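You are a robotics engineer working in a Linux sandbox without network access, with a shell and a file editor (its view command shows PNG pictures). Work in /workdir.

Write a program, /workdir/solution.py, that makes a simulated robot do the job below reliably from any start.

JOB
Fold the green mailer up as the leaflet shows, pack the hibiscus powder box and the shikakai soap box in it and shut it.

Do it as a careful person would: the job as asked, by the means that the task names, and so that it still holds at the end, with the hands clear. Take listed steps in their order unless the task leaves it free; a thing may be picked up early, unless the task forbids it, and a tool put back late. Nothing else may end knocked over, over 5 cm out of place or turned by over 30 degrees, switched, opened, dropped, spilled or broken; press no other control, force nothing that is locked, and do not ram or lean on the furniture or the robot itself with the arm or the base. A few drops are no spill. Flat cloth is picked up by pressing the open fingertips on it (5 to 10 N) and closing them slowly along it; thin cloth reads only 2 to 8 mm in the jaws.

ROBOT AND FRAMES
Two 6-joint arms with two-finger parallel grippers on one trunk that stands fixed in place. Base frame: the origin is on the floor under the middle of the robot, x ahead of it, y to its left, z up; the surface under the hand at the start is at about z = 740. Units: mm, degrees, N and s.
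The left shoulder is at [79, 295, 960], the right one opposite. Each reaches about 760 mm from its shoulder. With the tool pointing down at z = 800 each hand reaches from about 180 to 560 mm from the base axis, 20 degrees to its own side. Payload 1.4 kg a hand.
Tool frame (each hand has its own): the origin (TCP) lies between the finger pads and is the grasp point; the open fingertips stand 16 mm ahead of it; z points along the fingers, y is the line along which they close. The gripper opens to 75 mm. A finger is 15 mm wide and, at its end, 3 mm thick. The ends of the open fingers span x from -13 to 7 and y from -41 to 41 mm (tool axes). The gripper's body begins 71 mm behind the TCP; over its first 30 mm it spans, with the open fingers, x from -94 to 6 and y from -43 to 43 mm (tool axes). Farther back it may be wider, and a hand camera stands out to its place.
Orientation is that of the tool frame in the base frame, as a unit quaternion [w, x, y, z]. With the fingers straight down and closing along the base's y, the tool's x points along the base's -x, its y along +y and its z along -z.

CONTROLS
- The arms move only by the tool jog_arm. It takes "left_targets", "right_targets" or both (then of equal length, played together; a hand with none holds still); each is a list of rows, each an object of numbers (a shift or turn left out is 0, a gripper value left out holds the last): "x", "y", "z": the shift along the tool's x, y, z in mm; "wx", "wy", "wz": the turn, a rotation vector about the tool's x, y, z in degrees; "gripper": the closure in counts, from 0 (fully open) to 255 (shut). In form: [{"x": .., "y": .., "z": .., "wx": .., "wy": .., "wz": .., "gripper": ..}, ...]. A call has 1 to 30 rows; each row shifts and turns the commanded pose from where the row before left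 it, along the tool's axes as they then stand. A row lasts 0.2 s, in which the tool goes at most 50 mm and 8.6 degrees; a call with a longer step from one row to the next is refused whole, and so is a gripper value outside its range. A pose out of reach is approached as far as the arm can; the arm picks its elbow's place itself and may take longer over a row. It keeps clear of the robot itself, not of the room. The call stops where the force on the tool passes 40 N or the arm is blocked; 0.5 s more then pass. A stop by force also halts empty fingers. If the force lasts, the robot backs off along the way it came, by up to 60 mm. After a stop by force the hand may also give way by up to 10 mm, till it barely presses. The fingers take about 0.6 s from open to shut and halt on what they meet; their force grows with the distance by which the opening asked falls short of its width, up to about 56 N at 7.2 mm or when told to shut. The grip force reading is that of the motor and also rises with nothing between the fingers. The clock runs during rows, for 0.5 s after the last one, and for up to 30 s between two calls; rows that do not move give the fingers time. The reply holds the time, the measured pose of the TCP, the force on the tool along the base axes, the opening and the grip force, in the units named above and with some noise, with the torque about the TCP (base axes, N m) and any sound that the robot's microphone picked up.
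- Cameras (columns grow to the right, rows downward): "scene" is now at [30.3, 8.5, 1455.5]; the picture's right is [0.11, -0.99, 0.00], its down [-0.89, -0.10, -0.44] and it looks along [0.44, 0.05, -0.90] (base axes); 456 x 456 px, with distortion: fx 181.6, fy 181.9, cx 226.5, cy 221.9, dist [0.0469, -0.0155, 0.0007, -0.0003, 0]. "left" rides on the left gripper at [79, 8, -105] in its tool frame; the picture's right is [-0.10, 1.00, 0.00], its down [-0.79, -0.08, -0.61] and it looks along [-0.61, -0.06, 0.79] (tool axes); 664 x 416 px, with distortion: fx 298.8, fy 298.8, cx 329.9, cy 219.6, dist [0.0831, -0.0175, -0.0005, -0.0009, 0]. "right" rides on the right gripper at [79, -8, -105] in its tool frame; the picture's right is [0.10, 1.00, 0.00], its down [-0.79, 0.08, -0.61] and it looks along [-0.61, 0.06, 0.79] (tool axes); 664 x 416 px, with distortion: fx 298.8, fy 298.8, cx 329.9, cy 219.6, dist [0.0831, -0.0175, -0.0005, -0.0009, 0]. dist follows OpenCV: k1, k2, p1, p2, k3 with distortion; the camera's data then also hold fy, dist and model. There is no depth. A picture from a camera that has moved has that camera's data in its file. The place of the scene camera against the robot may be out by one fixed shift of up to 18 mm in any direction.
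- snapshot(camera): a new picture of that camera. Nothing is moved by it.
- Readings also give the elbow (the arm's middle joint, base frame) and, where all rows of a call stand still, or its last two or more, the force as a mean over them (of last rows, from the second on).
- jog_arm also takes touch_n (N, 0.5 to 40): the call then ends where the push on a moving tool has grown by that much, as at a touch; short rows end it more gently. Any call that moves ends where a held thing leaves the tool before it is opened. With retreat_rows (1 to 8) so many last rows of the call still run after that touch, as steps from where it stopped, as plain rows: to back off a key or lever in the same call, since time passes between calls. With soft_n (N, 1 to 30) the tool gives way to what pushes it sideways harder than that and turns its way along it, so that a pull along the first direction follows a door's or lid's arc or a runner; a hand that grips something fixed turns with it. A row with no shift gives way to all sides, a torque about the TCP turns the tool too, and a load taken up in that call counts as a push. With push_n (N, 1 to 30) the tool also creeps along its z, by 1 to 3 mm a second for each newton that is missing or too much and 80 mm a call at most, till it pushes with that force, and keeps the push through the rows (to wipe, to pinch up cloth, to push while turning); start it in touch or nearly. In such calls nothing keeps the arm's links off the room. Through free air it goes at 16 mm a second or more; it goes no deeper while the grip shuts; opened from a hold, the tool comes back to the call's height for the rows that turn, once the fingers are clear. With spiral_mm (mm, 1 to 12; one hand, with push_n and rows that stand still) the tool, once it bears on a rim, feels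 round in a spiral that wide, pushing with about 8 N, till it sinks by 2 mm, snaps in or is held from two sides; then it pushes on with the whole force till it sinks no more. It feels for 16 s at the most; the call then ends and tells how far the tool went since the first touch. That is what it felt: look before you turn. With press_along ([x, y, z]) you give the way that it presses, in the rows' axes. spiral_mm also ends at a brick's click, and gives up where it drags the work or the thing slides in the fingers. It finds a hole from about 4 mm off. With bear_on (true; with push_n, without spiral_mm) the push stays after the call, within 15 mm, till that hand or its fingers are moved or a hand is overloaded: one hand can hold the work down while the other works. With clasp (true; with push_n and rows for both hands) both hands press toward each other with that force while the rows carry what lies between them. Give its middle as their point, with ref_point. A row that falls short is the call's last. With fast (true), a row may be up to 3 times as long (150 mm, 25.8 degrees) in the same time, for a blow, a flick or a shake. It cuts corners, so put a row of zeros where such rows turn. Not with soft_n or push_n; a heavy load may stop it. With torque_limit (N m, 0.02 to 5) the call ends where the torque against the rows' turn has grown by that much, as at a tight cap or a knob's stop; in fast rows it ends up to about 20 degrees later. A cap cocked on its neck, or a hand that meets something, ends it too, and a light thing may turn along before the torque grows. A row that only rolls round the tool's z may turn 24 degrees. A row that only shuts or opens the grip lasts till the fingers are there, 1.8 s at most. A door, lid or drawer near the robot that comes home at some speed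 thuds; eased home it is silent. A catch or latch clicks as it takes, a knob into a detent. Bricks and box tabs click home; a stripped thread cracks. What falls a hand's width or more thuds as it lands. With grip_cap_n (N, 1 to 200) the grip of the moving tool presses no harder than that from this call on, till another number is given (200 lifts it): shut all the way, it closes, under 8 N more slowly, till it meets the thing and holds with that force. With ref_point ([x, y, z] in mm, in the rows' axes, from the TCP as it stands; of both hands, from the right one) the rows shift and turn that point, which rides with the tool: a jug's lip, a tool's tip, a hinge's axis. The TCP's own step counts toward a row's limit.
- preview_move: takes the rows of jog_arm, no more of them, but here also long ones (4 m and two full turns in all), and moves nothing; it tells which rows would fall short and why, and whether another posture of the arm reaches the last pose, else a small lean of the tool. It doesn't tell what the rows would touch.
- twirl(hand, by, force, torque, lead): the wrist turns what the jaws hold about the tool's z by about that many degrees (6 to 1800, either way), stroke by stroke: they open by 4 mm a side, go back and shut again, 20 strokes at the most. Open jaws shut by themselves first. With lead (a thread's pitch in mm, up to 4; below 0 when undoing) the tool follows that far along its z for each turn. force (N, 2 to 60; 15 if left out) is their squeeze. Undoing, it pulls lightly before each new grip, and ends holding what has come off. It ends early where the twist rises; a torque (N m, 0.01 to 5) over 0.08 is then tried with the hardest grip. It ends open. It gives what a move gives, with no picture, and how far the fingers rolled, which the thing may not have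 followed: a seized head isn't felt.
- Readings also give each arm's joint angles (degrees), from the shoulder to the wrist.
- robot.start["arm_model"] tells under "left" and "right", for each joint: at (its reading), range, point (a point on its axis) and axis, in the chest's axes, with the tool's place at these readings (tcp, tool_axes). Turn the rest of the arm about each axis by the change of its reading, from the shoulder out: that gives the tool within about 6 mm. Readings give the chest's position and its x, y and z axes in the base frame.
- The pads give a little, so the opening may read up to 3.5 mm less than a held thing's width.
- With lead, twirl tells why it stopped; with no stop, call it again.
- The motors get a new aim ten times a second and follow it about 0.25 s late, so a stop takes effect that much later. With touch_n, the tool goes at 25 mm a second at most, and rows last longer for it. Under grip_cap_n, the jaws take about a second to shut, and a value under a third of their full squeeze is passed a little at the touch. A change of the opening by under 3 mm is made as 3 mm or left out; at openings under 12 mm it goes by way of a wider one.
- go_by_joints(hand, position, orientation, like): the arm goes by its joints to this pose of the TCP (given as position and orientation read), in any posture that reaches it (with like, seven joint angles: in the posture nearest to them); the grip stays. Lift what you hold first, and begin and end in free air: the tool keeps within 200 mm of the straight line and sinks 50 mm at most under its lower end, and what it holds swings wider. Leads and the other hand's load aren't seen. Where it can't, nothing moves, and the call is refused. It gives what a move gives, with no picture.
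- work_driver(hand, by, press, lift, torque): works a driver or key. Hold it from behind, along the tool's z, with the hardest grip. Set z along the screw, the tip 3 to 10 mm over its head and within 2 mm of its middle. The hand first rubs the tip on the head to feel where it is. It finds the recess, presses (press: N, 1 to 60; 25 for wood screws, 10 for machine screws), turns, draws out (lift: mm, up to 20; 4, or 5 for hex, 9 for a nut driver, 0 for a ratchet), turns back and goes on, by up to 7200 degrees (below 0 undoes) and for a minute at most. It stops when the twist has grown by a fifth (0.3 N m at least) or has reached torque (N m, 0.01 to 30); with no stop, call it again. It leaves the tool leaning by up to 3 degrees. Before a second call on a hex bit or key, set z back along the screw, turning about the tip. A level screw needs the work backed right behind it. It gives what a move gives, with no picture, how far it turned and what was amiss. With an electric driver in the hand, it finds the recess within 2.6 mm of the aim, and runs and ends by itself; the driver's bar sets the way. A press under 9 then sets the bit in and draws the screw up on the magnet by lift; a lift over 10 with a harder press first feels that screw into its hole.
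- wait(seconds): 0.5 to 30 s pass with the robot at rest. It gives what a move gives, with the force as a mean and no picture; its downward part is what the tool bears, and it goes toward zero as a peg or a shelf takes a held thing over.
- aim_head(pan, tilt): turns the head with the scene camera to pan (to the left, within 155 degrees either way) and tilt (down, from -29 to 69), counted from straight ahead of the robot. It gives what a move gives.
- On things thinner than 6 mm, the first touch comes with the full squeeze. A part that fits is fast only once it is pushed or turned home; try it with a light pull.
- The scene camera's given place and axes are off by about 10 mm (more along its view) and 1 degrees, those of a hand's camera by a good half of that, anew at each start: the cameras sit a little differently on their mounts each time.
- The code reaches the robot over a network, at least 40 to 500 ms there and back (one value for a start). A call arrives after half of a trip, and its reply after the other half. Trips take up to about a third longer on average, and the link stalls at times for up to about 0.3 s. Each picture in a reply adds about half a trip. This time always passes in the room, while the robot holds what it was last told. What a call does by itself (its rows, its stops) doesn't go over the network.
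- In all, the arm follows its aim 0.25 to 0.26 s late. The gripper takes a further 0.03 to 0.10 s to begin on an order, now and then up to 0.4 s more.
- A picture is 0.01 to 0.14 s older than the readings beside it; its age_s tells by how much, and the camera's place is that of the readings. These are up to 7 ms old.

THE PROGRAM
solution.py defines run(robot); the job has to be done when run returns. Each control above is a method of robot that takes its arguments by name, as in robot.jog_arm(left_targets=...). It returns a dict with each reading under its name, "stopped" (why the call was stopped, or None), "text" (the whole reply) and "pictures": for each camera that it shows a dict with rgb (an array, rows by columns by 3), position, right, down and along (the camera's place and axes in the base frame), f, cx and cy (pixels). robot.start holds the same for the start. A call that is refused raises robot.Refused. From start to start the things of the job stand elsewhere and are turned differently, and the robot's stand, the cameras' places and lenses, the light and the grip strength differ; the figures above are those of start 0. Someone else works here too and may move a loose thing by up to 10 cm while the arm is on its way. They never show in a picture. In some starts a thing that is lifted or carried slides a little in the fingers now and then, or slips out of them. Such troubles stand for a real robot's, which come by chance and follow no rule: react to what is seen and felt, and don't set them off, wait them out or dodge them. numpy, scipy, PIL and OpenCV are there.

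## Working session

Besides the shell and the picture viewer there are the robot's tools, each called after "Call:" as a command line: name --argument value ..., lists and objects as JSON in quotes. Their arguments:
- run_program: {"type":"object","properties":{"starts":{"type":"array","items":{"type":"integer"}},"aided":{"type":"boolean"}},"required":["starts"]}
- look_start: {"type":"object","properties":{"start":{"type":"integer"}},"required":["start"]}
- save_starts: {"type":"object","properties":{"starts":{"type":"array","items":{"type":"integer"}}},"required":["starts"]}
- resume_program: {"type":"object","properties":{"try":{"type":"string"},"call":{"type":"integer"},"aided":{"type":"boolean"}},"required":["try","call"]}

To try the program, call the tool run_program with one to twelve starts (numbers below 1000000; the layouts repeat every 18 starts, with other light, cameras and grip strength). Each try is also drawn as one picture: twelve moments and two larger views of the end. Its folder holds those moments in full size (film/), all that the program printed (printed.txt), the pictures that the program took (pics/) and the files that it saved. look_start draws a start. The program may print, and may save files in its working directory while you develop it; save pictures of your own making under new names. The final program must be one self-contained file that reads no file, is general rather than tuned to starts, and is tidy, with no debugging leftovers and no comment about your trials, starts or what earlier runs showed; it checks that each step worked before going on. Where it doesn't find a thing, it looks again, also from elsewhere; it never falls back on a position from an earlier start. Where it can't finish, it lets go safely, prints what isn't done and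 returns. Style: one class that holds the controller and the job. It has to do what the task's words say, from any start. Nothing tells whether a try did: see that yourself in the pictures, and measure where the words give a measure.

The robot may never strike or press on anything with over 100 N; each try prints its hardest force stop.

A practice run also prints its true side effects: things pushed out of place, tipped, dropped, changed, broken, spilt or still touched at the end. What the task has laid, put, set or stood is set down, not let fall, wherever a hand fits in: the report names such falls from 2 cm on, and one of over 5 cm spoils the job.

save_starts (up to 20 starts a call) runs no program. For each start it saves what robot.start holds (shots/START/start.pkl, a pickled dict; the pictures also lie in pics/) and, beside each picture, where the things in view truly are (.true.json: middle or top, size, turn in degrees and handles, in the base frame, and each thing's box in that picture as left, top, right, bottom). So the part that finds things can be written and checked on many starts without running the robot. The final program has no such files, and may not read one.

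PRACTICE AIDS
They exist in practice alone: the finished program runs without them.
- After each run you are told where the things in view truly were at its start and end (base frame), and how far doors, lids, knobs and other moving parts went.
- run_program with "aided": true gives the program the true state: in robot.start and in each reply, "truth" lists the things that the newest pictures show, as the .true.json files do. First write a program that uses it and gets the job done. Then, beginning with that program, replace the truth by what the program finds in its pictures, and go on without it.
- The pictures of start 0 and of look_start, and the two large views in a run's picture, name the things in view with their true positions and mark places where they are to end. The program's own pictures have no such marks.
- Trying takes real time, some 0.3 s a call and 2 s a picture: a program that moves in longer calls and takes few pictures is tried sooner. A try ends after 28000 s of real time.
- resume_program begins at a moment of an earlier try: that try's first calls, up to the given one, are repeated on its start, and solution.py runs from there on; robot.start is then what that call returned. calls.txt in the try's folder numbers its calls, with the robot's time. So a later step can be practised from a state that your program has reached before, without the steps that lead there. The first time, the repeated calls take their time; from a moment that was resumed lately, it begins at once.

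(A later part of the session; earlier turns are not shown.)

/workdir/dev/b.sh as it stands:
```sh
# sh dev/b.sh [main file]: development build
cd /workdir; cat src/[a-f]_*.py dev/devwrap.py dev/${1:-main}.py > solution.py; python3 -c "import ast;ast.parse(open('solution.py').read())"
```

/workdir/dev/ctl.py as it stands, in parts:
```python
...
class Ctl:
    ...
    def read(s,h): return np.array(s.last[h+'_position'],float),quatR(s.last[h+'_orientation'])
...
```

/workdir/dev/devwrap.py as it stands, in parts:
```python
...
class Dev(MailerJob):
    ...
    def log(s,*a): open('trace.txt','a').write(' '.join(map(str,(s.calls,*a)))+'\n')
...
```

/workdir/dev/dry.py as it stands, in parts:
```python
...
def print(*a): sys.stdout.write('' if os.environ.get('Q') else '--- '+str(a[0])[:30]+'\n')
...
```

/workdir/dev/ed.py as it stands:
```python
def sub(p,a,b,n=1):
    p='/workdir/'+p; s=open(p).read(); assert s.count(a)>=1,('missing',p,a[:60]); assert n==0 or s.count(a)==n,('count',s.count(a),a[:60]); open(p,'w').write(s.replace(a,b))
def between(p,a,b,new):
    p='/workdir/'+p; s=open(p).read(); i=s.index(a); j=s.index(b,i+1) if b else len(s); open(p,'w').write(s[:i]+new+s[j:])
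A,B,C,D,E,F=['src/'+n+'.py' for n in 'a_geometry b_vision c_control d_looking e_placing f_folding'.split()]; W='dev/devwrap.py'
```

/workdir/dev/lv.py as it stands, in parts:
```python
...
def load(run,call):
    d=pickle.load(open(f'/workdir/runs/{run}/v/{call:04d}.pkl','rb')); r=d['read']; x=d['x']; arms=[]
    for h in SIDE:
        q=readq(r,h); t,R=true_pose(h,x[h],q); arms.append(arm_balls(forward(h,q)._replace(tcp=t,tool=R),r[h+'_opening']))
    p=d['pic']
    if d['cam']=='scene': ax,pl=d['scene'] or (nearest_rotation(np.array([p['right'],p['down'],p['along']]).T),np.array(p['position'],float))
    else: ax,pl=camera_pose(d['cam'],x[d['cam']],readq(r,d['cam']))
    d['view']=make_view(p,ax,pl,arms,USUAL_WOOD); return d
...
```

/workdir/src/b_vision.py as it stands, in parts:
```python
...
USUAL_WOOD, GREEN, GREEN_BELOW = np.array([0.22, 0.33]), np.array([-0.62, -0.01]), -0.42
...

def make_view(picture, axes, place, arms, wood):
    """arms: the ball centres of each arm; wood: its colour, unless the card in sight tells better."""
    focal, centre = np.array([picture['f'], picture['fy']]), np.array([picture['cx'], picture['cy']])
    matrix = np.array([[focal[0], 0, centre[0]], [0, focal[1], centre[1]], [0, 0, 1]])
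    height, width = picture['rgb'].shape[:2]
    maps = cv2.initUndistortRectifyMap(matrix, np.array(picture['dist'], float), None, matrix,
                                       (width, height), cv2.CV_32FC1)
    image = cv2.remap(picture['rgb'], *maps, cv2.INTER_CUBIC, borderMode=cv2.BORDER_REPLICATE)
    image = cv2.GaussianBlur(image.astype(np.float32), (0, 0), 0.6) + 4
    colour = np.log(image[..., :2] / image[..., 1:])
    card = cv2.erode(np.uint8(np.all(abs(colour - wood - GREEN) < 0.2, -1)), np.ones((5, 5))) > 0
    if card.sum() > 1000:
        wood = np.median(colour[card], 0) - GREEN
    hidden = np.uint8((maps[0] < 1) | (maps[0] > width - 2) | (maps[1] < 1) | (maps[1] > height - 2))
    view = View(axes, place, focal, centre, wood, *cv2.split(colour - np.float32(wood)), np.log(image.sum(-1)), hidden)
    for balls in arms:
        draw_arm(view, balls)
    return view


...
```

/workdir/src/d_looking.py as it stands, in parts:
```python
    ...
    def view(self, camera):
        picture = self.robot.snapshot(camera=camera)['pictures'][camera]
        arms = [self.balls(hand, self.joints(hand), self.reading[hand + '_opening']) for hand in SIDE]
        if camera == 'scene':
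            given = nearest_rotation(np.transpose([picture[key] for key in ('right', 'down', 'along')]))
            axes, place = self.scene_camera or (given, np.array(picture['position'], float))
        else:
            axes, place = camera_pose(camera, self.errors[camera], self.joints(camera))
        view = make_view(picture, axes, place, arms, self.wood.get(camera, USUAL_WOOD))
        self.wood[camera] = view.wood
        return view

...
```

```bash
cd /workdir; cat src/c_control.py
```

```text
# ---------------------------------------------------------------------------------- control

# A waypoint in the mailer's frame: the tool's point (tool frame) is to be at place and to put force
# and torque (N mm) on what it touches; opening sets the jaws; folds is how the card then stands.
Way = namedtuple('Way', 'place tool force point opening torque folds',
                 defaults=(np.zeros(3), TIP, None, np.zeros(3), {}))
# The same without the mirror, as a rehearsal notes it; without a tcp the hand goes to rest.
Moment = namedtuple('Moment', 'hand tcp tool place force torque opening angles', defaults=[None] * 7)
Variant = namedtuple('Variant', 'flip worker action box', defaults=[None])
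Stage = namedtuple('Stage', 'title done folds variants')

REST = np.array([5, -24, 110, 78, 90, 0.0])                # joint angles of an arm that is drawn in
RESTING_HAND = {hand: [(chain.tool, chain.tcp + chain.tool @ centre, np.array(half)) for centre, half in (
    ((-35, 0, -22), (42, 20, 38)), ((4, 0, -130), (102, 46, 70)))]
    for hand, chain in ((hand, forward(hand, REST)) for hand in SIDE)}
TALLEST_THING = TABLE + 280
WALL_FITTINGS = 22                                        # frames and sills may stand out of a wall so far
POSE_STEP = np.array([20, 20, 7.5])
POSES = np.mgrid[220:641:20, -360:281:20, -180:180:7.5].transpose(1, 2, 3, 0)
AMPLE, HOPELESS = 14.0, -6.0                              # leeway, in degrees or in steps of 2 mm
GRABS = np.array([(194, 0), (-194, 0), (105, 186), (-105, 186), (0, 257), (0, 30),
                  (116, 88), (-116, 88), (116, -88), (-116, -88)], float)
PAD_CENTRE = np.array([0, 0, 10.0])
PACKING_LEAN, BOX_LEANS = 31, (0, 16, 31, 45, -16)
LID_HINGE = np.array([0, 57, 64.4])
NOWHERE = np.full(MAP_POINTS.shape[:2], -100.0)          # an empty zone
EAR_IN, STANDING, TUCKED = 81, 80, 66                     # degrees of an ear, a side and the lid
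ATTEMPTS = 8
SIDE_SHAPES = [(90, 82, 98)] + [(outer, top, inner) for outer in range(4, 70, 8)
                                for top, inner in ((0, 12), (15, 25), (28, 48), (39, 70), (50, 65))]


class Setback(Exception):
    """A step did not go as it should."""


def at_poses(field, poses):
    """Interpolates a field that is given on POSES."""
    index = (poses - POSES[0, 0, 0]) / POSE_STEP
    index[..., :2] = np.clip(index[..., :2], 0, np.array(field.shape[:2]) - 1)
    return map_coordinates(field, np.moveaxis(index, -1, 0), order=1, mode='grid-wrap')


def pose_gap(poses, other):
    """How far poses are from another one; a degree counts as 2.5 mm."""
    return np.hypot(norm((poses - other)[..., :2]), 2.5 * wrap((poses - other)[..., 2]))


def nearness(poses, others):
    return sum(np.exp(-np.square(pose_gap(poses, other) / 35)) for other in others)


def intrusion(zone, name, poses):
    """How far a box at each pose reaches into a zone."""
    outline = np.array([(x, y, 0) for x, y in product((-0.5, 0, 0.5), repeat=2)]) * BOXES[name]
    return on_map(zone, placed(outline, poses)).max(-1)


def dragged(poses, grabs, pulls):
    """Where the flat blank gets to when a fingertip on it at grabs is drawn by pulls (base frame)."""
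    def rotated(yaw, v):
        c, s = cos_sin(yaw)
        return np.stack([c * v[..., 0] - s * v[..., 1], s * v[..., 0] + c * v[..., 1]], -1)

    yaw, lever = poses[..., 2], grabs - [0, 65]
    for _ in range(5):
        arm = rotated(yaw, lever)
        moment = arm[..., 0] * pulls[..., 1] - arm[..., 1] * pulls[..., 0]
        yaw = yaw + np.degrees(0.138 * moment / (17000 + norm(lever)**2))
    finger = poses[..., :2] + rotated(poses[..., 2], grabs)
    return np.concatenate([finger + 0.9 * pulls - rotated(yaw, grabs), yaw[..., None]], -1), finger


def blend(a, b, share):
    return a @ from_vector(share * to_vector(a.T @ b))


def heading(direction):
    return np.degrees(np.arctan2(direction[1], direction[0]))


def leaning(lean, toward=0):
    """Fingers down, but pointing lean degrees toward a heading; the camera trails."""
    return spin(Z, toward) @ spin(Y, -lean) @ DOWN


def along_side(angle, lean):
    """Fingers pointing inward along a side wall that stands at an angle, leaning toward the lid."""
    return spin(Y, 90 - angle) @ leaning(lean, 90)


def low_corner(tool, y=0):
    """The lower corner of a fingertip that is y from the middle, in the tool frame."""
    return TIP + [-5.5 * np.sign(round(tool[2, 0], 2)), y, 0]


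def astride(name, angles, at, azimuth, tilt=0, off=0, **more):
    """Fingers on either face of a panel, come in from an azimuth of the flat blank."""
    out = spin(Z, azimuth) @ X
    across = np.cross(out, Z)
    tool = panel_frames(angles)[name][0] @ spin(across, tilt) @ pointing(-out, across)
    return Way(on_card(name, angles, *at, off), tool, folds=angles, **more)


def side_angles(outer, top, inner):
    return {'outerR': outer, 'topR': top, 'innerR': inner}


def sided(action, flip):
    """An action on one side of the mailer, done by the hand of that side."""
    return Variant(flip, 'right' if flip > 0 else 'left', action)


class MailerJob:
    """Drives the robot through the job.

    Steps are written for the mailer's right side, with one hand as the worker and the other as its
    helper; flip = -1 mirrors them. While script is a list they are only rehearsed into it.
    """

    def __init__(self, robot):
        self.robot, self.reading = robot, robot.start
        self.random = np.random.default_rng(0)
        self.errors = {hand: ERROR_MEAN for hand in SIDE}
        self.aim = {hand: self.measured(hand) for hand in SIDE}
        self.bias = {hand: np.zeros(3) for hand in SIDE}
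        self.jaws = {hand: FULL_OPENING for hand in SIDE}
        self.goal = {}
        self.holding = set()
        self.loose_grip = False                           # the jaws only wedge the card, so they may seem empty
        self.load = {hand: None for hand in SIDE}
        self.clicks = 0
        self.flip, self.worker, self.script = 1, 'right', None
        self.pose, self.angles = None, {name: 0.0 for name in FOLDS}
        self.moving, self.clicked = (), set()
        self.boxes, self.packed, self.stuck = {}, set(), set()
        self.failed_at, self.snags = [], []               # poses of the mailer where a stage or a pull failed
        self.room, self.scene_camera, self.wood, self.later_zones = None, None, {}, {}

    # ------------------------------------------------------------------------ readings, frames

    def call(self, control, **arguments):
        try:
            self.reading = getattr(self.robot, control)(**arguments)
        except self.robot.Refused as refusal:
            raise Setback(f'{control} was refused: {refusal}') from None
        self.clicks += sum(line.count('click') for line in self.reading['text'].splitlines()
                           if line.startswith('heard'))
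        short = max((float(amount) for amounts in re.findall(r'short by ([\d.]+) mm and ([\d.]+)', self.reading['text'])
                     for amount in amounts), default=0)
        if self.reading['stopped'] or short > 5:
            self.aim.update({hand: self.measured(hand) for hand in SIDE
                             if self.reading['stopped'] or hand + '_targets' in arguments})
            raise Setback(self.reading['stopped'] or 'a move fell short')

    def measured(self, hand):
        w, x, y, z = self.reading[hand + '_orientation']
        return np.array(self.reading[hand + '_position'], float), Rotation.from_quat([x, y, z, w]).as_matrix()

    def joints(self, hand):
        return inverse(hand, *self.measured(hand))[0]

    def opening(self, hand, rehearsed):
        return self.reading[hand + '_opening'] if self.script is None else rehearsed

    def require(self, condition, trouble):
        if self.script is None and not condition:
            raise Setback(trouble)

    def whim(self):
        """A random merit that grows with a stage's failures, so that a bad choice is not made again and again."""
        return 2 * len(self.failed_at) * self.random.random()

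    @property
    def helper(self):
        return OTHER[self.worker]

    def mirrored(self, angles):
        """Folds as the steps see them, and back."""
        swap = {'R': 'L', 'L': 'R'} if self.flip < 0 else {}
        return {name[:-1] + swap.get(name[-1], name[-1]): angle for name, angle in angles.items()}

    def fold(self, name):
        return self.mirrored(self.angles)[name]

    def expect(self, folds):
        self.angles = {**self.angles, **self.mirrored(folds)}

    def moment(self, hand, way):
        across = np.array([self.flip, 1, 1])
        return Moment(hand, (way.place - way.tool @ way.point) * across,
                      way.tool * across[:, None] * [1, self.flip, 1], way.place * across,
                      way.force * across, way.torque * across * self.flip, self.jaws[hand], self.angles)

    def from_base(self, place, tool):
        """A place and an orientation of the base frame as the steps see them."""
        yaw, centre = on_table(self.pose)
        across = np.array([self.flip, 1, 1])
        return (place - centre) @ yaw * across, yaw.T @ tool * across[:, None] * [1, self.flip, 1]

    def reached(self, hand):
        """Where the working point of the hand's last waypoint really is."""
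        if self.script is not None:
            return self.goal[hand].place
        tcp, tool = self.from_base(*true_pose(hand, self.errors[hand], self.joints(hand)))
        return tcp + tool @ self.goal[hand].point

    # --------------------------------------------------------------------------------- moving

    def postures(self, moment, poses):
        """Joint readings for a moment, their margin, and the command that also gives its force.

        The joints are springs, so a force is a deflection.
        """
        yaw, centre = on_table(poses)
        q, margin = readings_for(moment.hand, self.errors[moment.hand], centre + yaw @ moment.tcp,
                                 yaw @ moment.tool)
        chain = forward(moment.hand, q)
        load = joint_torques(chain, chain.tcp + yaw @ (moment.place - moment.tcp), yaw @ moment.force,
                             yaw @ moment.torque)
        return q, margin, q + np.degrees(load / STIFFNESS)

    def joints_for(self, hand, way):
        _, margin, command = self.postures(self.moment(hand, way), self.pose)
        self.require(margin > HOPELESS, 'a pose is out of reach')
        return np.clip(command, LIMITS[:, 0] + 1, LIMITS[:, 1] - 1)

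    def note(self, hand, way):
        self.goal[hand] = way
        self.expect(way.folds)
        if way.opening is not None:
            self.jaws[hand] = float(np.clip(way.opening, 0, FULL_OPENING))
            if way.opening > 12:
                self.holding.discard(hand)
        if self.script is not None:
            self.script.append(self.moment(hand, way))

    def play(self, hand, rows, cap=None):
        """Sends rows of (TCP, orientation, opening or None), given as the readings would be."""
        options, targets, aims, sources = {} if cap is None else {'grip_cap_n': cap}, [], [self.aim[hand]], []
        for source, (tcp, tool, opening) in enumerate(rows):
            shift, turn = tcp - aims[-1][0], to_vector(aims[-1][1].T @ tool)
            count = int(max(norm(shift) / 48, norm(turn) / 8.4)) + 1
            for _ in range(count):
                last_tcp, last_tool = aims[-1]
                step = np.r_[shift @ last_tool, turn] / count
                targets.append(dict(zip(('x', 'y', 'z', 'wx', 'wy', 'wz'), step.tolist())))
                if opening is not None:
                    targets[-1]['gripper'] = round(255 * (1 - opening / FULL_OPENING))
                aims.append((last_tcp + shift / count, last_tool @ from_vector(turn / count)))
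                sources.append(source)
        for first in range(0, len(targets), 30):
            try:
                self.call('jog_arm', **{hand + '_targets': targets[first:first + 30]}, **options)
            except Setback as setback:
                lost = re.search(r'row (\d+).*held thing', str(setback))
                if not (lost and self.loose_grip):
                    raise
                return self.play(hand, rows[sources[first + int(lost[1]) - 1]:], cap)
            self.aim[hand] = aims[min(first + 30, len(targets))]

    def rows_to(self, hand, start, way, step, turn):
        chain = forward(hand, self.joints_for(hand, way))
        shift = chain.tcp + self.bias[hand] - start[0]
        count = max(1, int(np.ceil(max(norm(shift) / step, norm(to_vector(start[1].T @ chain.tool)) / turn))))
        opening = None if way.opening is None else self.jaws[hand]
        return [(start[0] + shift * share, blend(start[1], chain.tool, share), opening)
                for share in np.arange(1, count + 1) / count]

    def move(self, hand, *ways, step=30, turn=8, cap=None):
        """Straight through waypoints, at most step (mm) and turn (degrees) a row."""
        rows = []
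        for way in ways:
            self.note(hand, way)
            if self.script is None:
                rows += self.rows_to(hand, rows[-1] if rows else self.aim[hand], way, step, turn)
        self.play(hand, rows, cap)

    def grip(self, hand, opening, rows=3, cap=200):
        self.move(hand, *[self.goal[hand]._replace(opening=opening)] * rows, cap=cap)

    def settle(self, hand, tolerance=0.8, tries=3):
        """In free air: takes out what friction and weight leave between command and hand."""
        for _ in range(tries):
            miss = self.goal[hand].place - self.reached(hand)
            if norm(miss) < tolerance:
                break
            self.require(norm(miss) < 35, 'the hand is held up by something')
            self.bias[hand] = self.bias[hand] + 0.9 * spin(Z, self.pose[2]) @ (miss * [self.flip, 1, 1])
            self.move(hand, self.goal[hand])

    def dwell(self, seconds):
        if self.script is None:
            for left in range(seconds, 0, -30):
                self.call('wait', seconds=min(left, 30))

    def balls(self, hand, q, opening):
        tcp, tool = true_pose(hand, self.errors[hand], q)
        return arm_balls(forward(hand, q)._replace(tcp=tcp, tool=tool), opening)

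    def room_gap(self, balls, radii):
        things = np.hypot(np.maximum(on_map(self.room.things, balls), 0), np.maximum(balls[..., 2] - TALLEST_THING, 0))
        walls = on_map(self.room.bounds, balls) - np.interp(balls[..., 2] - TABLE, [60, 140], [0, WALL_FITTINGS])
        return (np.minimum(things, walls) - radii).min(-1)

    def clearance(self, hand, q, opening, without=()):
        """The room that an arm and its load have at joint readings q (one a row).

        without may name boxes, the 'mailer' and the 'table'.
        """
        balls, radii = self.balls(hand, q, opening), RADII
        if self.load[hand] is not None:
            tcp, tool = true_pose(hand, self.errors[hand], q)
            balls = np.concatenate([balls, tcp[:, None] + self.load[hand] @ np.swapaxes(tool, 1, 2)], 1)
            radii = np.r_[RADII, np.full(len(self.load[hand]), 10)]
        solids = [(spin(Z, pose[2]), np.r_[pose[:2], TABLE + BOXES[name][2] / 2], BOXES[name] / 2)
                  for name, pose in self.boxes.items() if name not in {*without, *self.packed}]
        if 'mailer' not in without:
            solids += panel_cuboids(placed_frames(self.pose, self.angles))
        other = self.balls(OTHER[hand], self.joints(OTHER[hand]), self.jaws[OTHER[hand]])
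        gap = cuboid_gap(balls, solids + TRUNK)
        gap = np.minimum(gap, (cdist(balls.reshape(-1, 3), other) - RADII).min(1).reshape(gap.shape) - 15)
        if 'table' not in without:
            gap = np.minimum(gap, balls[..., 2] - TABLE)
        return np.minimum((gap - radii).min(1), self.room_gap(balls, radii))

    def detours(self, hand, ends):
        """Postures to fly by: the ends drawn back, raised and set upright, and some high ones."""
        tcps, tools = [], []
        for q in ends:
            chain = forward(hand, q)
            upright = np.degrees(np.arccos(np.clip(-chain.tool[2, 2], -1, 1))) * unit(np.cross(chain.tool[:, 2], -Z))
            inward = unit((ARM_BASE[hand] - chain.tcp) * [1, 1, 0])
            for back, up, near, share in ((45, 0, 0, 0), (100, 0, 0, 0), (0, 50, 0, 0), (0, 120, 0, 0),
                                          (40, 70, 0, 0.3), (0, 130, 50, 0.5), (0, 60, 70, 0),
                                          (0, 200, 30, 0.5), (0, 200, 110, 0.8)):
                tcps.append(chain.tcp - back * chain.tool[:, 2] + up * Z + near * inward)
                tools.append(from_vector(share * upright) @ chain.tool)
        q, margin = inverse(hand, np.array(tcps), np.array(tools))
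        spread = self.random.uniform([-20, -10, 70, 20, 60, -100], [60, 45, 130, 80, 120, 100], (24, 6))
        return np.r_[q[margin > 2], spread, [REST]]

    def route(self, hand, start, end, opening):
        """Joint readings along a path that keeps clear of everything, and the room at each."""
        nodes = np.r_[[start, end], self.detours(hand, (start, end))]
        gaps = self.clearance(hand, nodes, opening)
        keep = (gaps > min(15, *gaps[:2]) - 1) | (np.arange(len(nodes)) < 2)
        nodes, gaps = nodes[keep], gaps[keep]
        balls = self.balls(hand, nodes, opening)[:, ::3]
        length = np.maximum(norm(balls[:, None] - balls).max(-1), 2 * abs(nodes[:, None] - nodes).max(-1))
        cost, legs = length + 40, {}
        while True:
            before, path = dijkstra(cost, indices=0, return_predecessors=True)[1], [1]
            while path[0] != 0:
                path.insert(0, before[path[0]])
            unseen = [leg for leg in zip(path, path[1:]) if leg not in legs]
            if not unseen:
                break
            for a, b in unseen:
                q = np.linspace(nodes[a], nodes[b], int(length[a, b] / 14) + 2)[1:]
                gap = self.clearance(hand, q, opening)
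                away = norm(self.balls(hand, q, opening)[:, None, ::3] - balls[:2]).max(-1)
                wanted = np.minimum(32, (gaps[:2] - 3 + 0.25 * away).min(1))
                legs[a, b] = q, gap
                cost[a, b] += np.sum(np.square(np.maximum(wanted - gap, 0)) + 500 * (gap < min(3, *gaps[:2]) - 3))
        legs = [legs[leg] for leg in zip(path, path[1:])]
        least = min(3, *gaps[:2]) - 6 - 2 * min(len(self.failed_at), 3)
        self.require(min(gap.min() for _, gap in legs) > least, 'there is no free way for the arm')
        return legs

    def travel(self, hand, end, opening=None):
        """Flies to a posture, the slower the less room there is."""
        other = OTHER[hand]
        between = cdist(self.balls(hand, end, FULL_OPENING), self.balls(other, self.joints(other), FULL_OPENING))
        if other not in self.holding and (between - RADII - RADII[:, None]).min() < 40:
            self.rest(other)
        start = inverse(hand, *self.aim[hand])[0]
        width = max(self.reading[hand + '_opening'], opening or 0)
        rows, last = [], self.aim[hand]
        for postures, gaps in self.route(hand, start, end, width):
            fine = np.linspace(start, postures[-1], 4 * len(postures) + 1)[1:]
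            chain, start = forward(hand, fine), postures[-1]
            for i, (tcp, tool, gap) in enumerate(zip(chain.tcp, chain.tool, np.repeat(gaps, 4))):
                pace = np.clip(gap / 50, 0.4, 1)
                if i == len(fine) - 1 or norm(tcp - last[0]) > 40 * pace or norm(to_vector(last[1].T @ tool)) > 6.3 * pace + 0.4:
                    rows.append((tcp, tool, None))
                    last = tcp, tool
            if gaps[-1] < 60:
                rows.append(rows[-1])
        if opening is not None:
            rows[len(rows) // 3] = rows[len(rows) // 3][:2] + (opening,)
            self.jaws[hand] = opening
        self.bias[hand] = np.zeros(3)
        self.play(hand, rows, cap=200 if self.load[hand] is None else None)

    def fly(self, hand, way):
        self.note(hand, way)
        if self.script is None:
            self.travel(hand, self.joints_for(hand, way), None if way.opening is None else self.jaws[hand])

    def rest(self, *hands):
        for hand in hands:
            if self.script is not None:
                self.script.append(Moment(hand))
            elif abs(inverse(hand, *self.aim[hand])[0] - REST).max() > 1:
                self.travel(hand, REST, 0)

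    def approach(self, hand, hover, *near):
        """Flies to hover, makes sure that the mailer is still there, and comes to rest nearer by."""
        self.fly(hand, hover)
        if self.script is None and not self.holding:
            self.require(not self.mailer_moved(), 'the mailer was moved')
        if near:
            self.move(hand, *near)
            self.settle(hand)

    def lift_off(self, hand, height):
        place, tool = self.reached(hand), self.goal[hand].tool
        self.move(hand, Way(place + 5 * Z, tool), Way(place + height * Z, tool))
        self.holding.discard(hand)

    def pinch(self, hand, way, cap=200):
        self.move(hand, way._replace(opening=0), way, way, way, step=6, cap=cap)
        self.holding.add(hand)
        self.check_card(hand)

    def check_card(self, hand):
        self.require(1.0 < self.opening(hand, CARD) < 12, 'the card is not in the jaws')

    def withdraw(self, hand):
        """Lets go of whatever the hand has and draws it out, along its fingers if it can."""
        q = self.joints(hand)
        self.holding.discard(hand)
        tcp, tool = self.measured(hand)
        opening = self.reading[hand + '_opening']
        if self.load[hand] is None and (self.drawn_in(hand) or self.clearance(hand, q[None], opening)[0] > 15):
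            return
        self.load[hand] = None
        self.jaws[hand] = min(max(opening + 12, 30), FULL_OPENING) if opening > 1 else 0
        rows = [(self.aim[hand][0] + (tcp - self.aim[hand][0]) * share, blend(self.aim[hand][1], tool, share), None)
                for share in (0.25, 0.5, 0.75, 1)] + [(tcp, tool, self.jaws[hand])] * 3
        directions = unit([-tool[:, 2], Z * 0.4 - tool[:, 2], Z - tool[:, 2], Z])
        postures, margin = inverse(hand, tcp + 60 * directions, np.array([tool] * 4))
        merit = np.minimum(self.clearance(hand, postures, self.jaws[hand]), 25) + 5 * np.minimum(margin, 0)
        direction = directions[np.argmax(merit - 3 * np.arange(4))]
        self.play(hand, rows + [(tcp + direction * d, tool, None) for d in range(10, 61, 10)], cap=200)

    def recover(self):
        """Brings both hands clear and gives the arms a known command again."""
        self.loose_grip = False
        for action in (self.withdraw, self.rest, self.anchor):
            for hand in sorted(SIDE, key=lambda hand: hand in self.holding):
                for _ in range(3):
                    try:
                        action(hand)
                        break
                    except Setback:
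                        continue

    def drawn_in(self, hand):
        return abs(self.joints(hand) - REST).max() < 20

    def anchor(self, hand):
        if self.drawn_in(hand):
            chain = forward(hand, REST)
            self.call('go_by_joints', hand=hand, position=chain.tcp.tolist(),
                      orientation=np.roll(Rotation.from_matrix(chain.tool).as_quat(), 1).tolist())
            self.aim[hand] = chain.tcp, chain.tool
```

```bash
cd /workdir; cat > /tmp/e5.py <<'EOF'
exec(open('/workdir/dev/ed.py').read())
sub(B,'''def make_view(picture, axes, place, arms, wood):
''','''def tints(image):
    return np.log(image[..., :2] / image[..., 1:])


def guess_wood(picture):
    """The wood's colour under a picture's cast: the one that goes with most wood and card in it."""
    colours = tints(cv2.resize(picture['rgb'], (100, 100), interpolation=cv2.INTER_AREA) + 4.0).reshape(-1, 2)
    guesses = USUAL_WOOD + 0.04 * np.array(list(product(range(-10, 11), repeat=2)))
    wood, card = ((cdist(guesses + tint, colours, 'chebyshev') < 0.06).sum(1) for tint in (0, GREEN))
    return guesses[np.argmax(np.minimum(wood, 500) * card)]


def make_view(picture, axes, place, arms, wood):
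''')
sub(B,"    colour = np.log(image[..., :2] / image[..., 1:])\n","    colour = tints(image)\n")
sub(D,"self.wood.get(camera, USUAL_WOOD))","self.wood[camera] if self.scene_camera else guess_wood(picture))")
EOF
python3 /tmp/e5.py; cat > /tmp/z7.py <<'EOF'
exec(open('/workdir/dev/cast.py').read().split("if __name__")[0])
np.set_printoptions(precision=2)
bad=0;n=0;errs=[]
import itertools
for f in sorted(glob.glob('/workdir/runs/09[67]_start*/v/*.pkl')):
    d=pickle.load(open(f,'rb'))
    if d['scene'] is not None: continue
    pic=d['pic']; g=guess_wood(pic)
    axes=np.eye(3)
    v=make_view(pic,axes,np.zeros(3),[],USUAL_WOOD); v2=make_view(pic,axes,np.zeros(3),[],g)
    n+=1; errs.append((abs(g-v.wood).max(),abs(v2.wood-v.wood).max()))
    if errs[-1][0]>0.12 or errs[-1][1]>0.03: print(f[14:],d['cam'],g-USUAL_WOOD,v.wood-USUAL_WOOD,v2.wood-USUAL_WOOD)
print(n,np.percentile(errs,[50,95,100],axis=0))
EOF
time python3 /tmp/z7.py
```

```text
097_start120/v/0004.pkl scene [0.28 0.16] [0. 0.] [0.25 0.13]
097_start120/v/0006.pkl scene [0.28 0.12] [0. 0.] [0.25 0.12]
097_start120/v/0008.pkl scene [0.28 0.16] [0. 0.] [0.25 0.13]
446 [[0.02 0.  ]
 [0.04 0.  ]
 [0.28 0.25]]
real	0m32.815s
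user	0m29.031s
sys	0m4.910s
```

```bash
cd /workdir; cat dev/main.py; sh dev/b.sh; python3 -c "import ast;ast.parse(open('solution.py').read())"
```

```text
def run(robot):
    main(robot)
```

Call:
run_program --starts '[120,124,249,251,271,269,278,256,216,277,262,248]' --aided true

```text
start 120: the program ran to its end; ended at 2367 s after 974 calls; force stops 0; side effects: none; picture: runs/103_start120/film.png
truly, at the start (base frame, mm): green mailer middle [317.0, -98.0, 741.0], turned -108.0 degrees; hibiscus powder box middle [682.0, 15.0, 749.0], turned -136.0 degrees; green mailer inside top [321.0, -99.0, 743.0], turned -108.0 degrees; shikakai soap box middle [516.0, 36.0, 749.0], turned 60.0 degrees; green mailer left inner wall middle [377.0, 87.0, 741.0], turned to 0.0 degrees (shut 90.0, open 0.0); green mailer left wall top middle [367.0, 54.0, 741.0], turned to 0.0 degrees (shut 90.0, open 0.0); green mailer left front ear middle [270.0, 38.0, 741.0], turned to -0.0 degrees (shut 90.0, open 0.0); green mailer left outer wall middle [356.0, 21.0, 741.0], turned to -0.0 degrees (shut 90.0, open 0.0); green mailer right back ear middle [364.0, -234.0, 741.0], turned to 0.0 degrees (shut 90.0, open 0.0); green mailer right outer wall middle [279.0, -217.0, 741.0], turned to -0.0 degrees (shut 90.0, open 0.0); green mailer right wall top middle [268.0, -250.0, 741.0], turned to 0.0 degrees (shut 90.0, open 0.0); green mailer back wall middle [401.0, -125.0, 741.0], turned to -0.0 degrees (shut 90.0, open 0.0); green mailer right inner wall middle [257.0, -283.0, 741.0], turned to 0.0 degrees (shut 90.0, open 0.0); green mailer right lid wing middle [451.0, -252.0, 741.0], turned to 0.0 degrees (shut 90.0, open 0.0); green mailer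 left back ear middle [435.0, -16.0, 741.0], turned to 0.0 degrees (shut 90.0, open 0.0); green mailer right front ear middle [199.0, -181.0, 741.0], turned to -0.0 degrees (shut 90.0, open 0.0)
truly, at the end (base frame, mm): green mailer middle [460.0, -2.0, 741.0], turned -62.0 degrees; green mailer left wall top middle [417.0, 77.0, 805.0], turned to 82.2 degrees (shut 90.0, open 0.0); green mailer left outer wall middle [415.0, 80.0, 773.0], turned to 89.6 degrees (shut 90.0, open 0.0); green mailer left inner wall middle [419.0, 74.0, 774.0], turned to 97.1 degrees (shut 90.0, open 0.0); green mailer left lid wing middle [422.0, 69.0, 779.0], turned to 94.0 degrees (shut 90.0, open 0.0); green mailer right front ear middle [475.0, -97.0, 772.0], turned to 89.5 degrees (shut 90.0, open 0.0); green mailer front wall middle [410.0, -29.0, 773.0], turned to 89.2 degrees (shut 90.0, open 0.0); green mailer right wall top middle [503.0, -81.0, 805.0], turned to 80.0 degrees (shut 90.0, open 0.0); green mailer tuck flap middle [412.0, -28.0, 772.0], turned to 88.4 degrees (shut 90.0, open 0.0); green mailer right lid wing middle [499.0, -73.0, 779.0], turned to 91.8 degrees (shut 90.0, open 0.0); green mailer right inner wall middle [501.0, -78.0, 775.0], turned to 99.2 degrees (shut 90.0, open 0.0); green mailer right outer wall middle [504.0, -84.0, 773.0], turned to 89.6 degrees (shut 90.0, open 0.0); green mailer lid middle [460.0, -2.0, 802.0], turned to 91.2 degrees (shut 90.0, open 0.0); mailer leaflet middle [607.0, -418.0, 873.0], turned -133.0 degrees; uniform shorts middle [122.0, -619.0, 767.0], its own corners (two of the hem, then the upper outer ends) [[149.0, -641.0, 746.0], [159.0, -648.0, 753.0], [91.0, -671.0, 745.0], [43.0, -564.0, 747.0]], the middle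 of its top edge [8.0, -647.0, 749.0], 34% lying open
truly, parts that move: green mailer left inner wall turns from 90 (shut) to 0 (open) degrees: 0 at the start, 0 to 106 on the way, 97.1 at the end; green mailer left wall top turns from 90 (shut) to 0 (open) degrees: 0 at the start, -2.6 to 99 on the way, 82.2 at the end; green mailer left front ear turns from 90 (shut) to 0 (open) degrees: -0 at the start, -19.9 to 153.8 on the way, 89.5 at the end; green mailer left outer wall turns from 90 (shut) to 0 (open) degrees: -0 at the start, -3.7 to 90.3 on the way, 89.6 at the end; green mailer right back ear turns from 90 (shut) to 0 (open) degrees: 0 at the start, -17 to 140 on the way, 89.5 at the end; green mailer right outer wall turns from 90 (shut) to 0 (open) degrees: -0 at the start, -0.1 to 90.4 on the way, 89.6 at the end; green mailer right wall top turns from 90 (shut) to 0 (open) degrees: 0 at the start, -1.6 to 94.6 on the way, 80 at the end; green mailer back wall turns from 90 (shut) to 0 (open) degrees: -0 at the start, -0.1 to 92.4 on the way, 91.2 at the end

start 124: the program ran to its end; ended at 1947 s after 860 calls; force stops 0; side effects: none; picture: runs/103_start124/film.png
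truly, at the start (base frame, mm): green mailer middle [314.0, -149.0, 741.0], turned 156.0 degrees; hibiscus powder box middle [501.0, 6.0, 749.0], turned -79.0 degrees; green mailer inside top [313.0, -153.0, 743.0], turned 156.0 degrees; shikakai soap box middle [533.0, 198.0, 749.0], turned -52.0 degrees; green mailer back wall middle [279.0, -230.0, 741.0], turned to -0.0 degrees (shut 90.0, open 0.0); green mailer left back ear middle [385.0, -274.0, 741.0], turned to 0.0 degrees (shut 90.0, open 0.0); green mailer left outer wall middle [429.0, -199.0, 741.0], turned to -0.0 degrees (shut 90.0, open 0.0); green mailer left wall top middle [461.0, -213.0, 741.0], turned to 0.0 degrees (shut 90.0, open 0.0); green mailer lid middle [245.0, -309.0, 741.0], turned to -0.0 degrees (shut 90.0, open 0.0); green mailer front wall middle [349.0, -68.0, 741.0], turned to 0.0 degrees (shut 90.0, open 0.0); green mailer left lid wing middle [341.0, -351.0, 741.0], turned to 0.0 degrees (shut 90.0, open 0.0); green mailer left front ear middle [454.0, -115.0, 741.0], turned to -0.0 degrees (shut 90.0, open 0.0); green mailer right front ear middle [243.0, -24.0, 741.0], turned to -0.0 degrees (shut 90.0, open 0.0); green mailer left inner wall middle [492.0, -226.0, 741.0], turned to 0.0 degrees (shut 90.0, open 0.0); green mailer right back ear middle [174.0, -182.0, 741.0], turned to 0.0 degrees (shut 90.0, open 0.0); green mailer right outer wall middle [200.0, -99.0, 741.0], turned to -0.0 degrees (shut 90.0, open 0.0)
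truly, at the end (base frame, mm): green mailer right front ear middle [444.0, -137.0, 772.0], turned to 89.5 degrees (shut 90.0, open 0.0); green mailer right wall top middle [474.0, -127.0, 805.0], turned to 80.5 degrees (shut 90.0, open 0.0); green mailer left wall top middle [412.0, 43.0, 805.0], turned to 81.0 degrees (shut 90.0, open 0.0); green mailer front wall middle [389.0, -61.0, 773.0], turned to 89.2 degrees (shut 90.0, open 0.0); green mailer tuck flap middle [392.0, -60.0, 772.0], turned to 88.4 degrees (shut 90.0, open 0.0); green mailer right lid wing middle [471.0, -117.0, 779.0], turned to 93.0 degrees (shut 90.0, open 0.0); green mailer right outer wall middle [475.0, -130.0, 773.0], turned to 89.6 degrees (shut 90.0, open 0.0); green mailer right inner wall middle [472.0, -123.0, 775.0], turned to 98.8 degrees (shut 90.0, open 0.0); green mailer left outer wall middle [411.0, 46.0, 773.0], turned to 89.6 degrees (shut 90.0, open 0.0); green mailer lid middle [443.0, -42.0, 802.0], turned to 91.2 degrees (shut 90.0, open 0.0); green mailer left inner wall middle [413.0, 39.0, 775.0], turned to 98.3 degrees (shut 90.0, open 0.0); green mailer left lid wing middle [416.0, 34.0, 779.0], turned to 93.1 degrees (shut 90.0, open 0.0); green mailer left back ear middle [441.0, 53.0, 771.0], turned to 89.5 degrees (shut 90.0, open 0.0); mailer leaflet middle [608.0, -391.0, 873.0], turned -134.0 degrees; uniform shorts middle [122.0, -619.0, 767.0], its own corners (two of the hem, then the upper outer ends) [[149.0, -641.0, 746.0], [159.0, -648.0, 753.0], [91.0, -671.0, 745.0], [43.0, -564.0, 747.0]], the middle of its top edge [8.0, -647.0, 749.0], 34% lying open
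truly, parts that move: green mailer back wall turns from 90 (shut) to 0 (open) degrees: -0 at the start, -0.1 to 92.4 on the way, 91.2 at the end; green mailer left back ear turns from 90 (shut) to 0 (open) degrees: 0 at the start, -21.6 to 145.8 on the way, 89.5 at the end; green mailer left outer wall turns from 90 (shut) to 0 (open) degrees: -0 at the start, -0.1 to 90.4 on the way, 89.6 at the end; green mailer left wall top turns from 90 (shut) to 0 (open) degrees: 0 at the start, -2.8 to 99.3 on the way, 81 at the end; green mailer lid turns from 90 (shut) to 0 (open) degrees: -0 at the start, -1.7 to 91.2 on the way, 91.2 at the end; green mailer front wall turns from 90 (shut) to 0 (open) degrees: 0 at the start, 0 to 144.6 on the way, 89.2 at the end; green mailer left lid wing turns from 90 (shut) to 0 (open) degrees: 0 at the start, -2.9 to 157.6 on the way, 93.1 at the end; green mailer left front ear turns from 90 (shut) to 0 (open) degrees: -0 at the start, -18.5 to 156.2 on the way, 89.5 at the end

start 249: the program ran to its end; ended at 2156 s after 1004 calls; force stops 0; side effects: none; picture: runs/103_start249/film.png
truly, at the start (base frame, mm): green mailer middle [303.0, -90.0, 741.0], turned -149.0 degrees; hibiscus powder box middle [582.0, 21.0, 749.0], turned 86.0 degrees; green mailer inside top [305.0, -93.0, 743.0], turned -149.0 degrees; shikakai soap box middle [508.0, 120.0, 749.0], turned 151.0 degrees; green mailer back wall middle [349.0, -165.0, 741.0], turned to -0.0 degrees (shut 90.0, open 0.0); green mailer front wall middle [258.0, -15.0, 741.0], turned to 0.0 degrees (shut 90.0, open 0.0); green mailer left front ear middle [356.0, 44.0, 741.0], turned to -0.0 degrees (shut 90.0, open 0.0); green mailer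 right outer wall middle [197.0, -155.0, 741.0], turned to -0.0 degrees (shut 90.0, open 0.0); green mailer right back ear middle [250.0, -224.0, 741.0], turned to 0.0 degrees (shut 90.0, open 0.0); green mailer left outer wall middle [410.0, -25.0, 741.0], turned to -0.0 degrees (shut 90.0, open 0.0); green mailer left back ear middle [447.0, -104.0, 741.0], turned to 0.0 degrees (shut 90.0, open 0.0); green mailer lid middle [394.0, -239.0, 741.0], turned to -0.0 degrees (shut 90.0, open 0.0); green mailer left wall top middle [440.0, -6.0, 741.0], turned to 0.0 degrees (shut 90.0, open 0.0); green mailer right lid wing middle [305.0, -294.0, 741.0], turned to 0.0 degrees (shut 90.0, open 0.0); green mailer left inner wall middle [469.0, 11.0, 741.0], turned to 0.0 degrees (shut 90.0, open 0.0); green mailer left lid wing middle [484.0, -184.0, 741.0], turned to 0.0 degrees (shut 90.0, open 0.0)
truly, at the end (base frame, mm): green mailer right front ear middle [453.0, -127.0, 772.0], turned to 89.5 degrees (shut 90.0, open 0.0); green mailer right wall top middle [483.0, -117.0, 805.0], turned to 81.0 degrees (shut 90.0, open 0.0); green mailer left wall top middle [428.0, 55.0, 805.0], turned to 81.1 degrees (shut 90.0, open 0.0); green mailer front wall middle [401.0, -49.0, 773.0], turned to 89.2 degrees (shut 90.0, open 0.0); green mailer tuck flap middle [404.0, -48.0, 772.0], turned to 88.4 degrees (shut 90.0, open 0.0); green mailer left outer wall middle [427.0, 58.0, 773.0], turned to 89.6 degrees (shut 90.0, open 0.0); green mailer right lid wing middle [481.0, -108.0, 779.0], turned to 93.0 degrees (shut 90.0, open 0.0); green mailer right outer wall middle [484.0, -120.0, 773.0], turned to 89.6 degrees (shut 90.0, open 0.0); green mailer right inner wall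 middle [482.0, -114.0, 775.0], turned to 98.2 degrees (shut 90.0, open 0.0); green mailer left inner wall middle [429.0, 51.0, 775.0], turned to 98.2 degrees (shut 90.0, open 0.0); green mailer left lid wing middle [432.0, 46.0, 779.0], turned to 91.9 degrees (shut 90.0, open 0.0); green mailer lid middle [456.0, -31.0, 802.0], turned to 91.2 degrees (shut 90.0, open 0.0); uniform shorts middle [122.0, -619.0, 767.0], its own corners (two of the hem, then the upper outer ends) [[149.0, -641.0, 746.0], [159.0, -648.0, 753.0], [91.0, -671.0, 745.0], [43.0, -564.0, 747.0]], the middle of its top edge [8.0, -647.0, 749.0], 34% lying open
truly, parts that move: green mailer back wall turns from 90 (shut) to 0 (open) degrees: -0 at the start, -0.1 to 92.4 on the way, 91.2 at the end; green mailer front wall turns from 90 (shut) to 0 (open) degrees: 0 at the start, 0 to 145 on the way, 89.2 at the end; green mailer left front ear turns from 90 (shut) to 0 (open) degrees: -0 at the start, -19.6 to 158 on the way, 89.5 at the end; green mailer right outer wall turns from 90 (shut) to 0 (open) degrees: -0 at the start, -0.4 to 90.5 on the way, 89.6 at the end; green mailer right back ear turns from 90 (shut) to 0 (open) degrees: 0 at the start, -18.3 to 142 on the way, 89.5 at the end; green mailer left outer wall turns from 90 (shut) to 0 (open) degrees: -0 at the start, -0.1 to 90.4 on the way, 89.6 at the end; green mailer left back ear turns from 90 (shut) to 0 (open) degrees: 0 at the start, -18.3 to 148.3 on the way, 89.5 at the end; green mailer lid turns from 90 (shut) to 0 (open) degrees: -0 at the start, -1.7 to 91.2 on the way, 91.2 at the end

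start 251: the program ran to its end; ended at 2229 s after 924 calls; force stops 0; side effects: none; picture: runs/103_start251/film.png
truly, at the start (base frame, mm): green mailer middle [475.0, -77.0, 741.0], turned 177.0 degrees; hibiscus powder box middle [591.0, 160.0, 749.0], turned 160.0 degrees; green mailer inside top [474.0, -81.0, 743.0], turned 177.0 degrees; shikakai soap box middle [363.0, 224.0, 749.0], turned 93.0 degrees; green mailer right wall top middle [315.0, -68.0, 741.0], turned to 0.0 degrees (shut 90.0, open 0.0); green mailer right outer wall middle [350.0, -70.0, 741.0], turned to -0.0 degrees (shut 90.0, open 0.0); green mailer right inner wall middle [281.0, -66.0, 741.0], turned to 0.0 degrees (shut 90.0, open 0.0); green mailer right back ear middle [355.0, -157.0, 741.0], turned to 0.0 degrees (shut 90.0, open 0.0); green mailer right front ear middle [365.0, 16.0, 741.0], turned to -0.0 degrees (shut 90.0, open 0.0); green mailer right lid wing middle [360.0, -246.0, 741.0], turned to 0.0 degrees (shut 90.0, open 0.0); green mailer back wall middle [470.0, -165.0, 741.0], turned to -0.0 degrees (shut 90.0, open 0.0); green mailer front wall middle [479.0, 11.0, 741.0], turned to 0.0 degrees (shut 90.0, open 0.0); green mailer lid middle [465.0, -251.0, 741.0], turned to -0.0 degrees (shut 90.0, open 0.0); green mailer tuck flap middle [460.0, -334.0, 741.0], turned to -0.0 degrees (shut 90.0, open 0.0); green mailer left back ear middle [585.0, -170.0, 741.0], turned to 0.0 degrees (shut 90.0, open 0.0); green mailer left outer wall middle [599.0, -84.0, 741.0], turned to -0.0 degrees (shut 90.0, open 0.0)
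truly, at the end (base frame, mm): green mailer middle [515.0, 81.0, 741.0], turned -40.0 degrees; hibiscus powder box middle [537.0, 50.0, 752.0], turned -131.0 degrees; shikakai soap box middle [485.0, 87.0, 752.0], turned 52.0 degrees; green mailer left lid wing middle [454.0, 134.0, 825.0], turned to 92.6 degrees (shut 90.0, open 0.0); green mailer left wall top middle [446.0, 139.0, 805.0], turned to 81.2 degrees (shut 90.0, open 0.0); green mailer left outer wall middle [443.0, 141.0, 773.0], turned to 89.6 degrees (shut 90.0, open 0.0); green mailer left inner wall middle [449.0, 137.0, 775.0], turned to 98.1 degrees (shut 90.0, open 0.0); green mailer tuck flap middle [491.0, 52.0, 856.0], turned to 100.1 degrees (shut 90.0, open 0.0); green mailer lid middle [526.0, 94.0, 842.0], turned to 47.8 degrees (shut 90.0, open 0.0); green mailer front wall middle [478.0, 38.0, 773.0], turned to 89.7 degrees (shut 90.0, open 0.0); green mailer back wall middle [552.0, 125.0, 773.0], turned to 89.1 degrees (shut 90.0, open 0.0); folded uniform shorts middle [378.0, -617.0, 763.0], turned -90.0 degrees
truly, parts that move: green mailer right wall top turns from 90 (shut) to 0 (open) degrees: 0 at the start, -2.2 to 93.1 on the way, 80.1 at the end; green mailer right outer wall turns from 90 (shut) to 0 (open) degrees: -0 at the start, -0.1 to 90.6 on the way, 89.6 at the end; green mailer right inner wall turns from 90 (shut) to 0 (open) degrees: 0 at the start, 0 to 105.7 on the way, 99.2 at the end; green mailer right back ear turns from 90 (shut) to 0 (open) degrees: 0 at the start, -19.3 to 146.9 on the way, 89.5 at the end; green mailer right front ear turns from 90 (shut) to 0 (open) degrees: -0 at the start, -23.3 to 163.8 on the way, 89.5 at the end; green mailer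 right lid wing turns from 90 (shut) to 0 (open) degrees: 0 at the start, 0 to 154.5 on the way, 90.9 at the end; green mailer back wall turns from 90 (shut) to 0 (open) degrees: -0 at the start, -0.1 to 92.4 on the way, 89.1 at the end; green mailer front wall turns from 90 (shut) to 0 (open) degrees: 0 at the start, 0 to 146.4 on the way, 89.7 at the end
Not finished (there is no room to work): the lid is not shut

start 271: the program ran to its end; ended at 1897 s after 775 calls; force stops 0; side effects: none; picture: runs/103_start271/film.png
truly, at the start (base frame, mm): green mailer middle [467.0, -44.0, 741.0], turned -109.0 degrees; hibiscus powder box middle [455.0, 336.0, 749.0], turned -143.0 degrees; green mailer inside top [471.0, -45.0, 743.0], turned -109.0 degrees; shikakai soap box middle [368.0, 225.0, 749.0], turned -47.0 degrees; folded uniform shorts middle [428.0, -567.0, 763.0], turned -90.0 degrees; folded uniform shorts middle [416.0, -576.0, 747.0], turned -91.0 degrees; green mailer right inner wall middle [403.0, -227.0, 741.0], turned to 0.0 degrees (shut 90.0, open 0.0); green mailer left front ear middle [423.0, 93.0, 741.0], turned to -0.0 degrees (shut 90.0, open 0.0); green mailer right wall top middle [414.0, -195.0, 741.0], turned to 0.0 degrees (shut 90.0, open 0.0); uniform shorts middle [674.0, -501.0, 767.0], its own corners (two of the hem, then the upper outer ends) [[709.0, -497.0, 746.0], [721.0, -495.0, 753.0], [689.0, -560.0, 745.0], [579.0, -518.0, 747.0]], the middle of its top edge [614.0, -601.0, 749.0], 34% lying open; green mailer left inner wall middle [531.0, 139.0, 741.0], turned to 0.0 degrees (shut 90.0, open 0.0); washing tray middle [673.0, -515.0, 762.0], turned -90.0 degrees; green mailer left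 wall top middle [520.0, 107.0, 741.0], turned to 0.0 degrees (shut 90.0, open 0.0); green mailer right outer wall middle [426.0, -162.0, 741.0], turned to -0.0 degrees (shut 90.0, open 0.0); green mailer left outer wall middle [508.0, 74.0, 741.0], turned to -0.0 degrees (shut 90.0, open 0.0); green mailer front wall middle [384.0, -15.0, 741.0], turned to 0.0 degrees (shut 90.0, open 0.0)
truly, at the end (base frame, mm): green mailer right wall top middle [427.0, -65.0, 805.0], turned to 79.9 degrees (shut 90.0, open 0.0); green mailer left wall top middle [486.0, 105.0, 805.0], turned to 80.4 degrees (shut 90.0, open 0.0); green mailer right outer wall middle [426.0, -68.0, 773.0], turned to 89.6 degrees (shut 90.0, open 0.0); green mailer right inner wall middle [428.0, -61.0, 775.0], turned to 99.4 degrees (shut 90.0, open 0.0); green mailer front wall middle [403.0, 39.0, 773.0], turned to 89.2 degrees (shut 90.0, open 0.0); green mailer tuck flap middle [406.0, 38.0, 772.0], turned to 88.4 degrees (shut 90.0, open 0.0); green mailer left lid wing middle [484.0, 96.0, 779.0], turned to 92.9 degrees (shut 90.0, open 0.0); green mailer left outer wall middle [487.0, 109.0, 773.0], turned to 89.6 degrees (shut 90.0, open 0.0); green mailer left inner wall middle [485.0, 102.0, 775.0], turned to 98.9 degrees (shut 90.0, open 0.0); green mailer lid middle [457.0, 20.0, 802.0], turned to 91.2 degrees (shut 90.0, open 0.0); folded uniform shorts middle [428.0, -567.0, 763.0], turned -90.0 degrees; folded uniform shorts middle [416.0, -576.0, 747.0], turned -91.0 degrees
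truly, parts that move: green mailer right inner wall turns from 90 (shut) to 0 (open) degrees: 0 at the start, 0 to 111.7 on the way, 99.4 at the end; green mailer left front ear turns from 90 (shut) to 0 (open) degrees: -0 at the start, -27.8 to 160.9 on the way, 89.5 at the end; green mailer right wall top turns from 90 (shut) to 0 (open) degrees: 0 at the start, -2.6 to 97.9 on the way, 79.9 at the end; green mailer left inner wall turns from 90 (shut) to 0 (open) degrees: 0 at the start, 0 to 110.8 on the way, 98.9 at the end; green mailer left wall top turns from 90 (shut) to 0 (open) degrees: 0 at the start, -2.4 to 99.1 on the way, 80.4 at the end; green mailer right outer wall turns from 90 (shut) to 0 (open) degrees: -0 at the start, -0.1 to 90.5 on the way, 89.6 at the end; green mailer left outer wall turns from 90 (shut) to 0 (open) degrees: -0 at the start, -0.3 to 90.4 on the way, 89.6 at the end; green mailer front wall turns from 90 (shut) to 0 (open) degrees: 0 at the start, 0 to 148.2 on the way, 89.2 at the end

start 269: the program ran to its end; ended at 1875 s after 762 calls; force stops 0; side effects: none; picture: runs/103_start269/film.png
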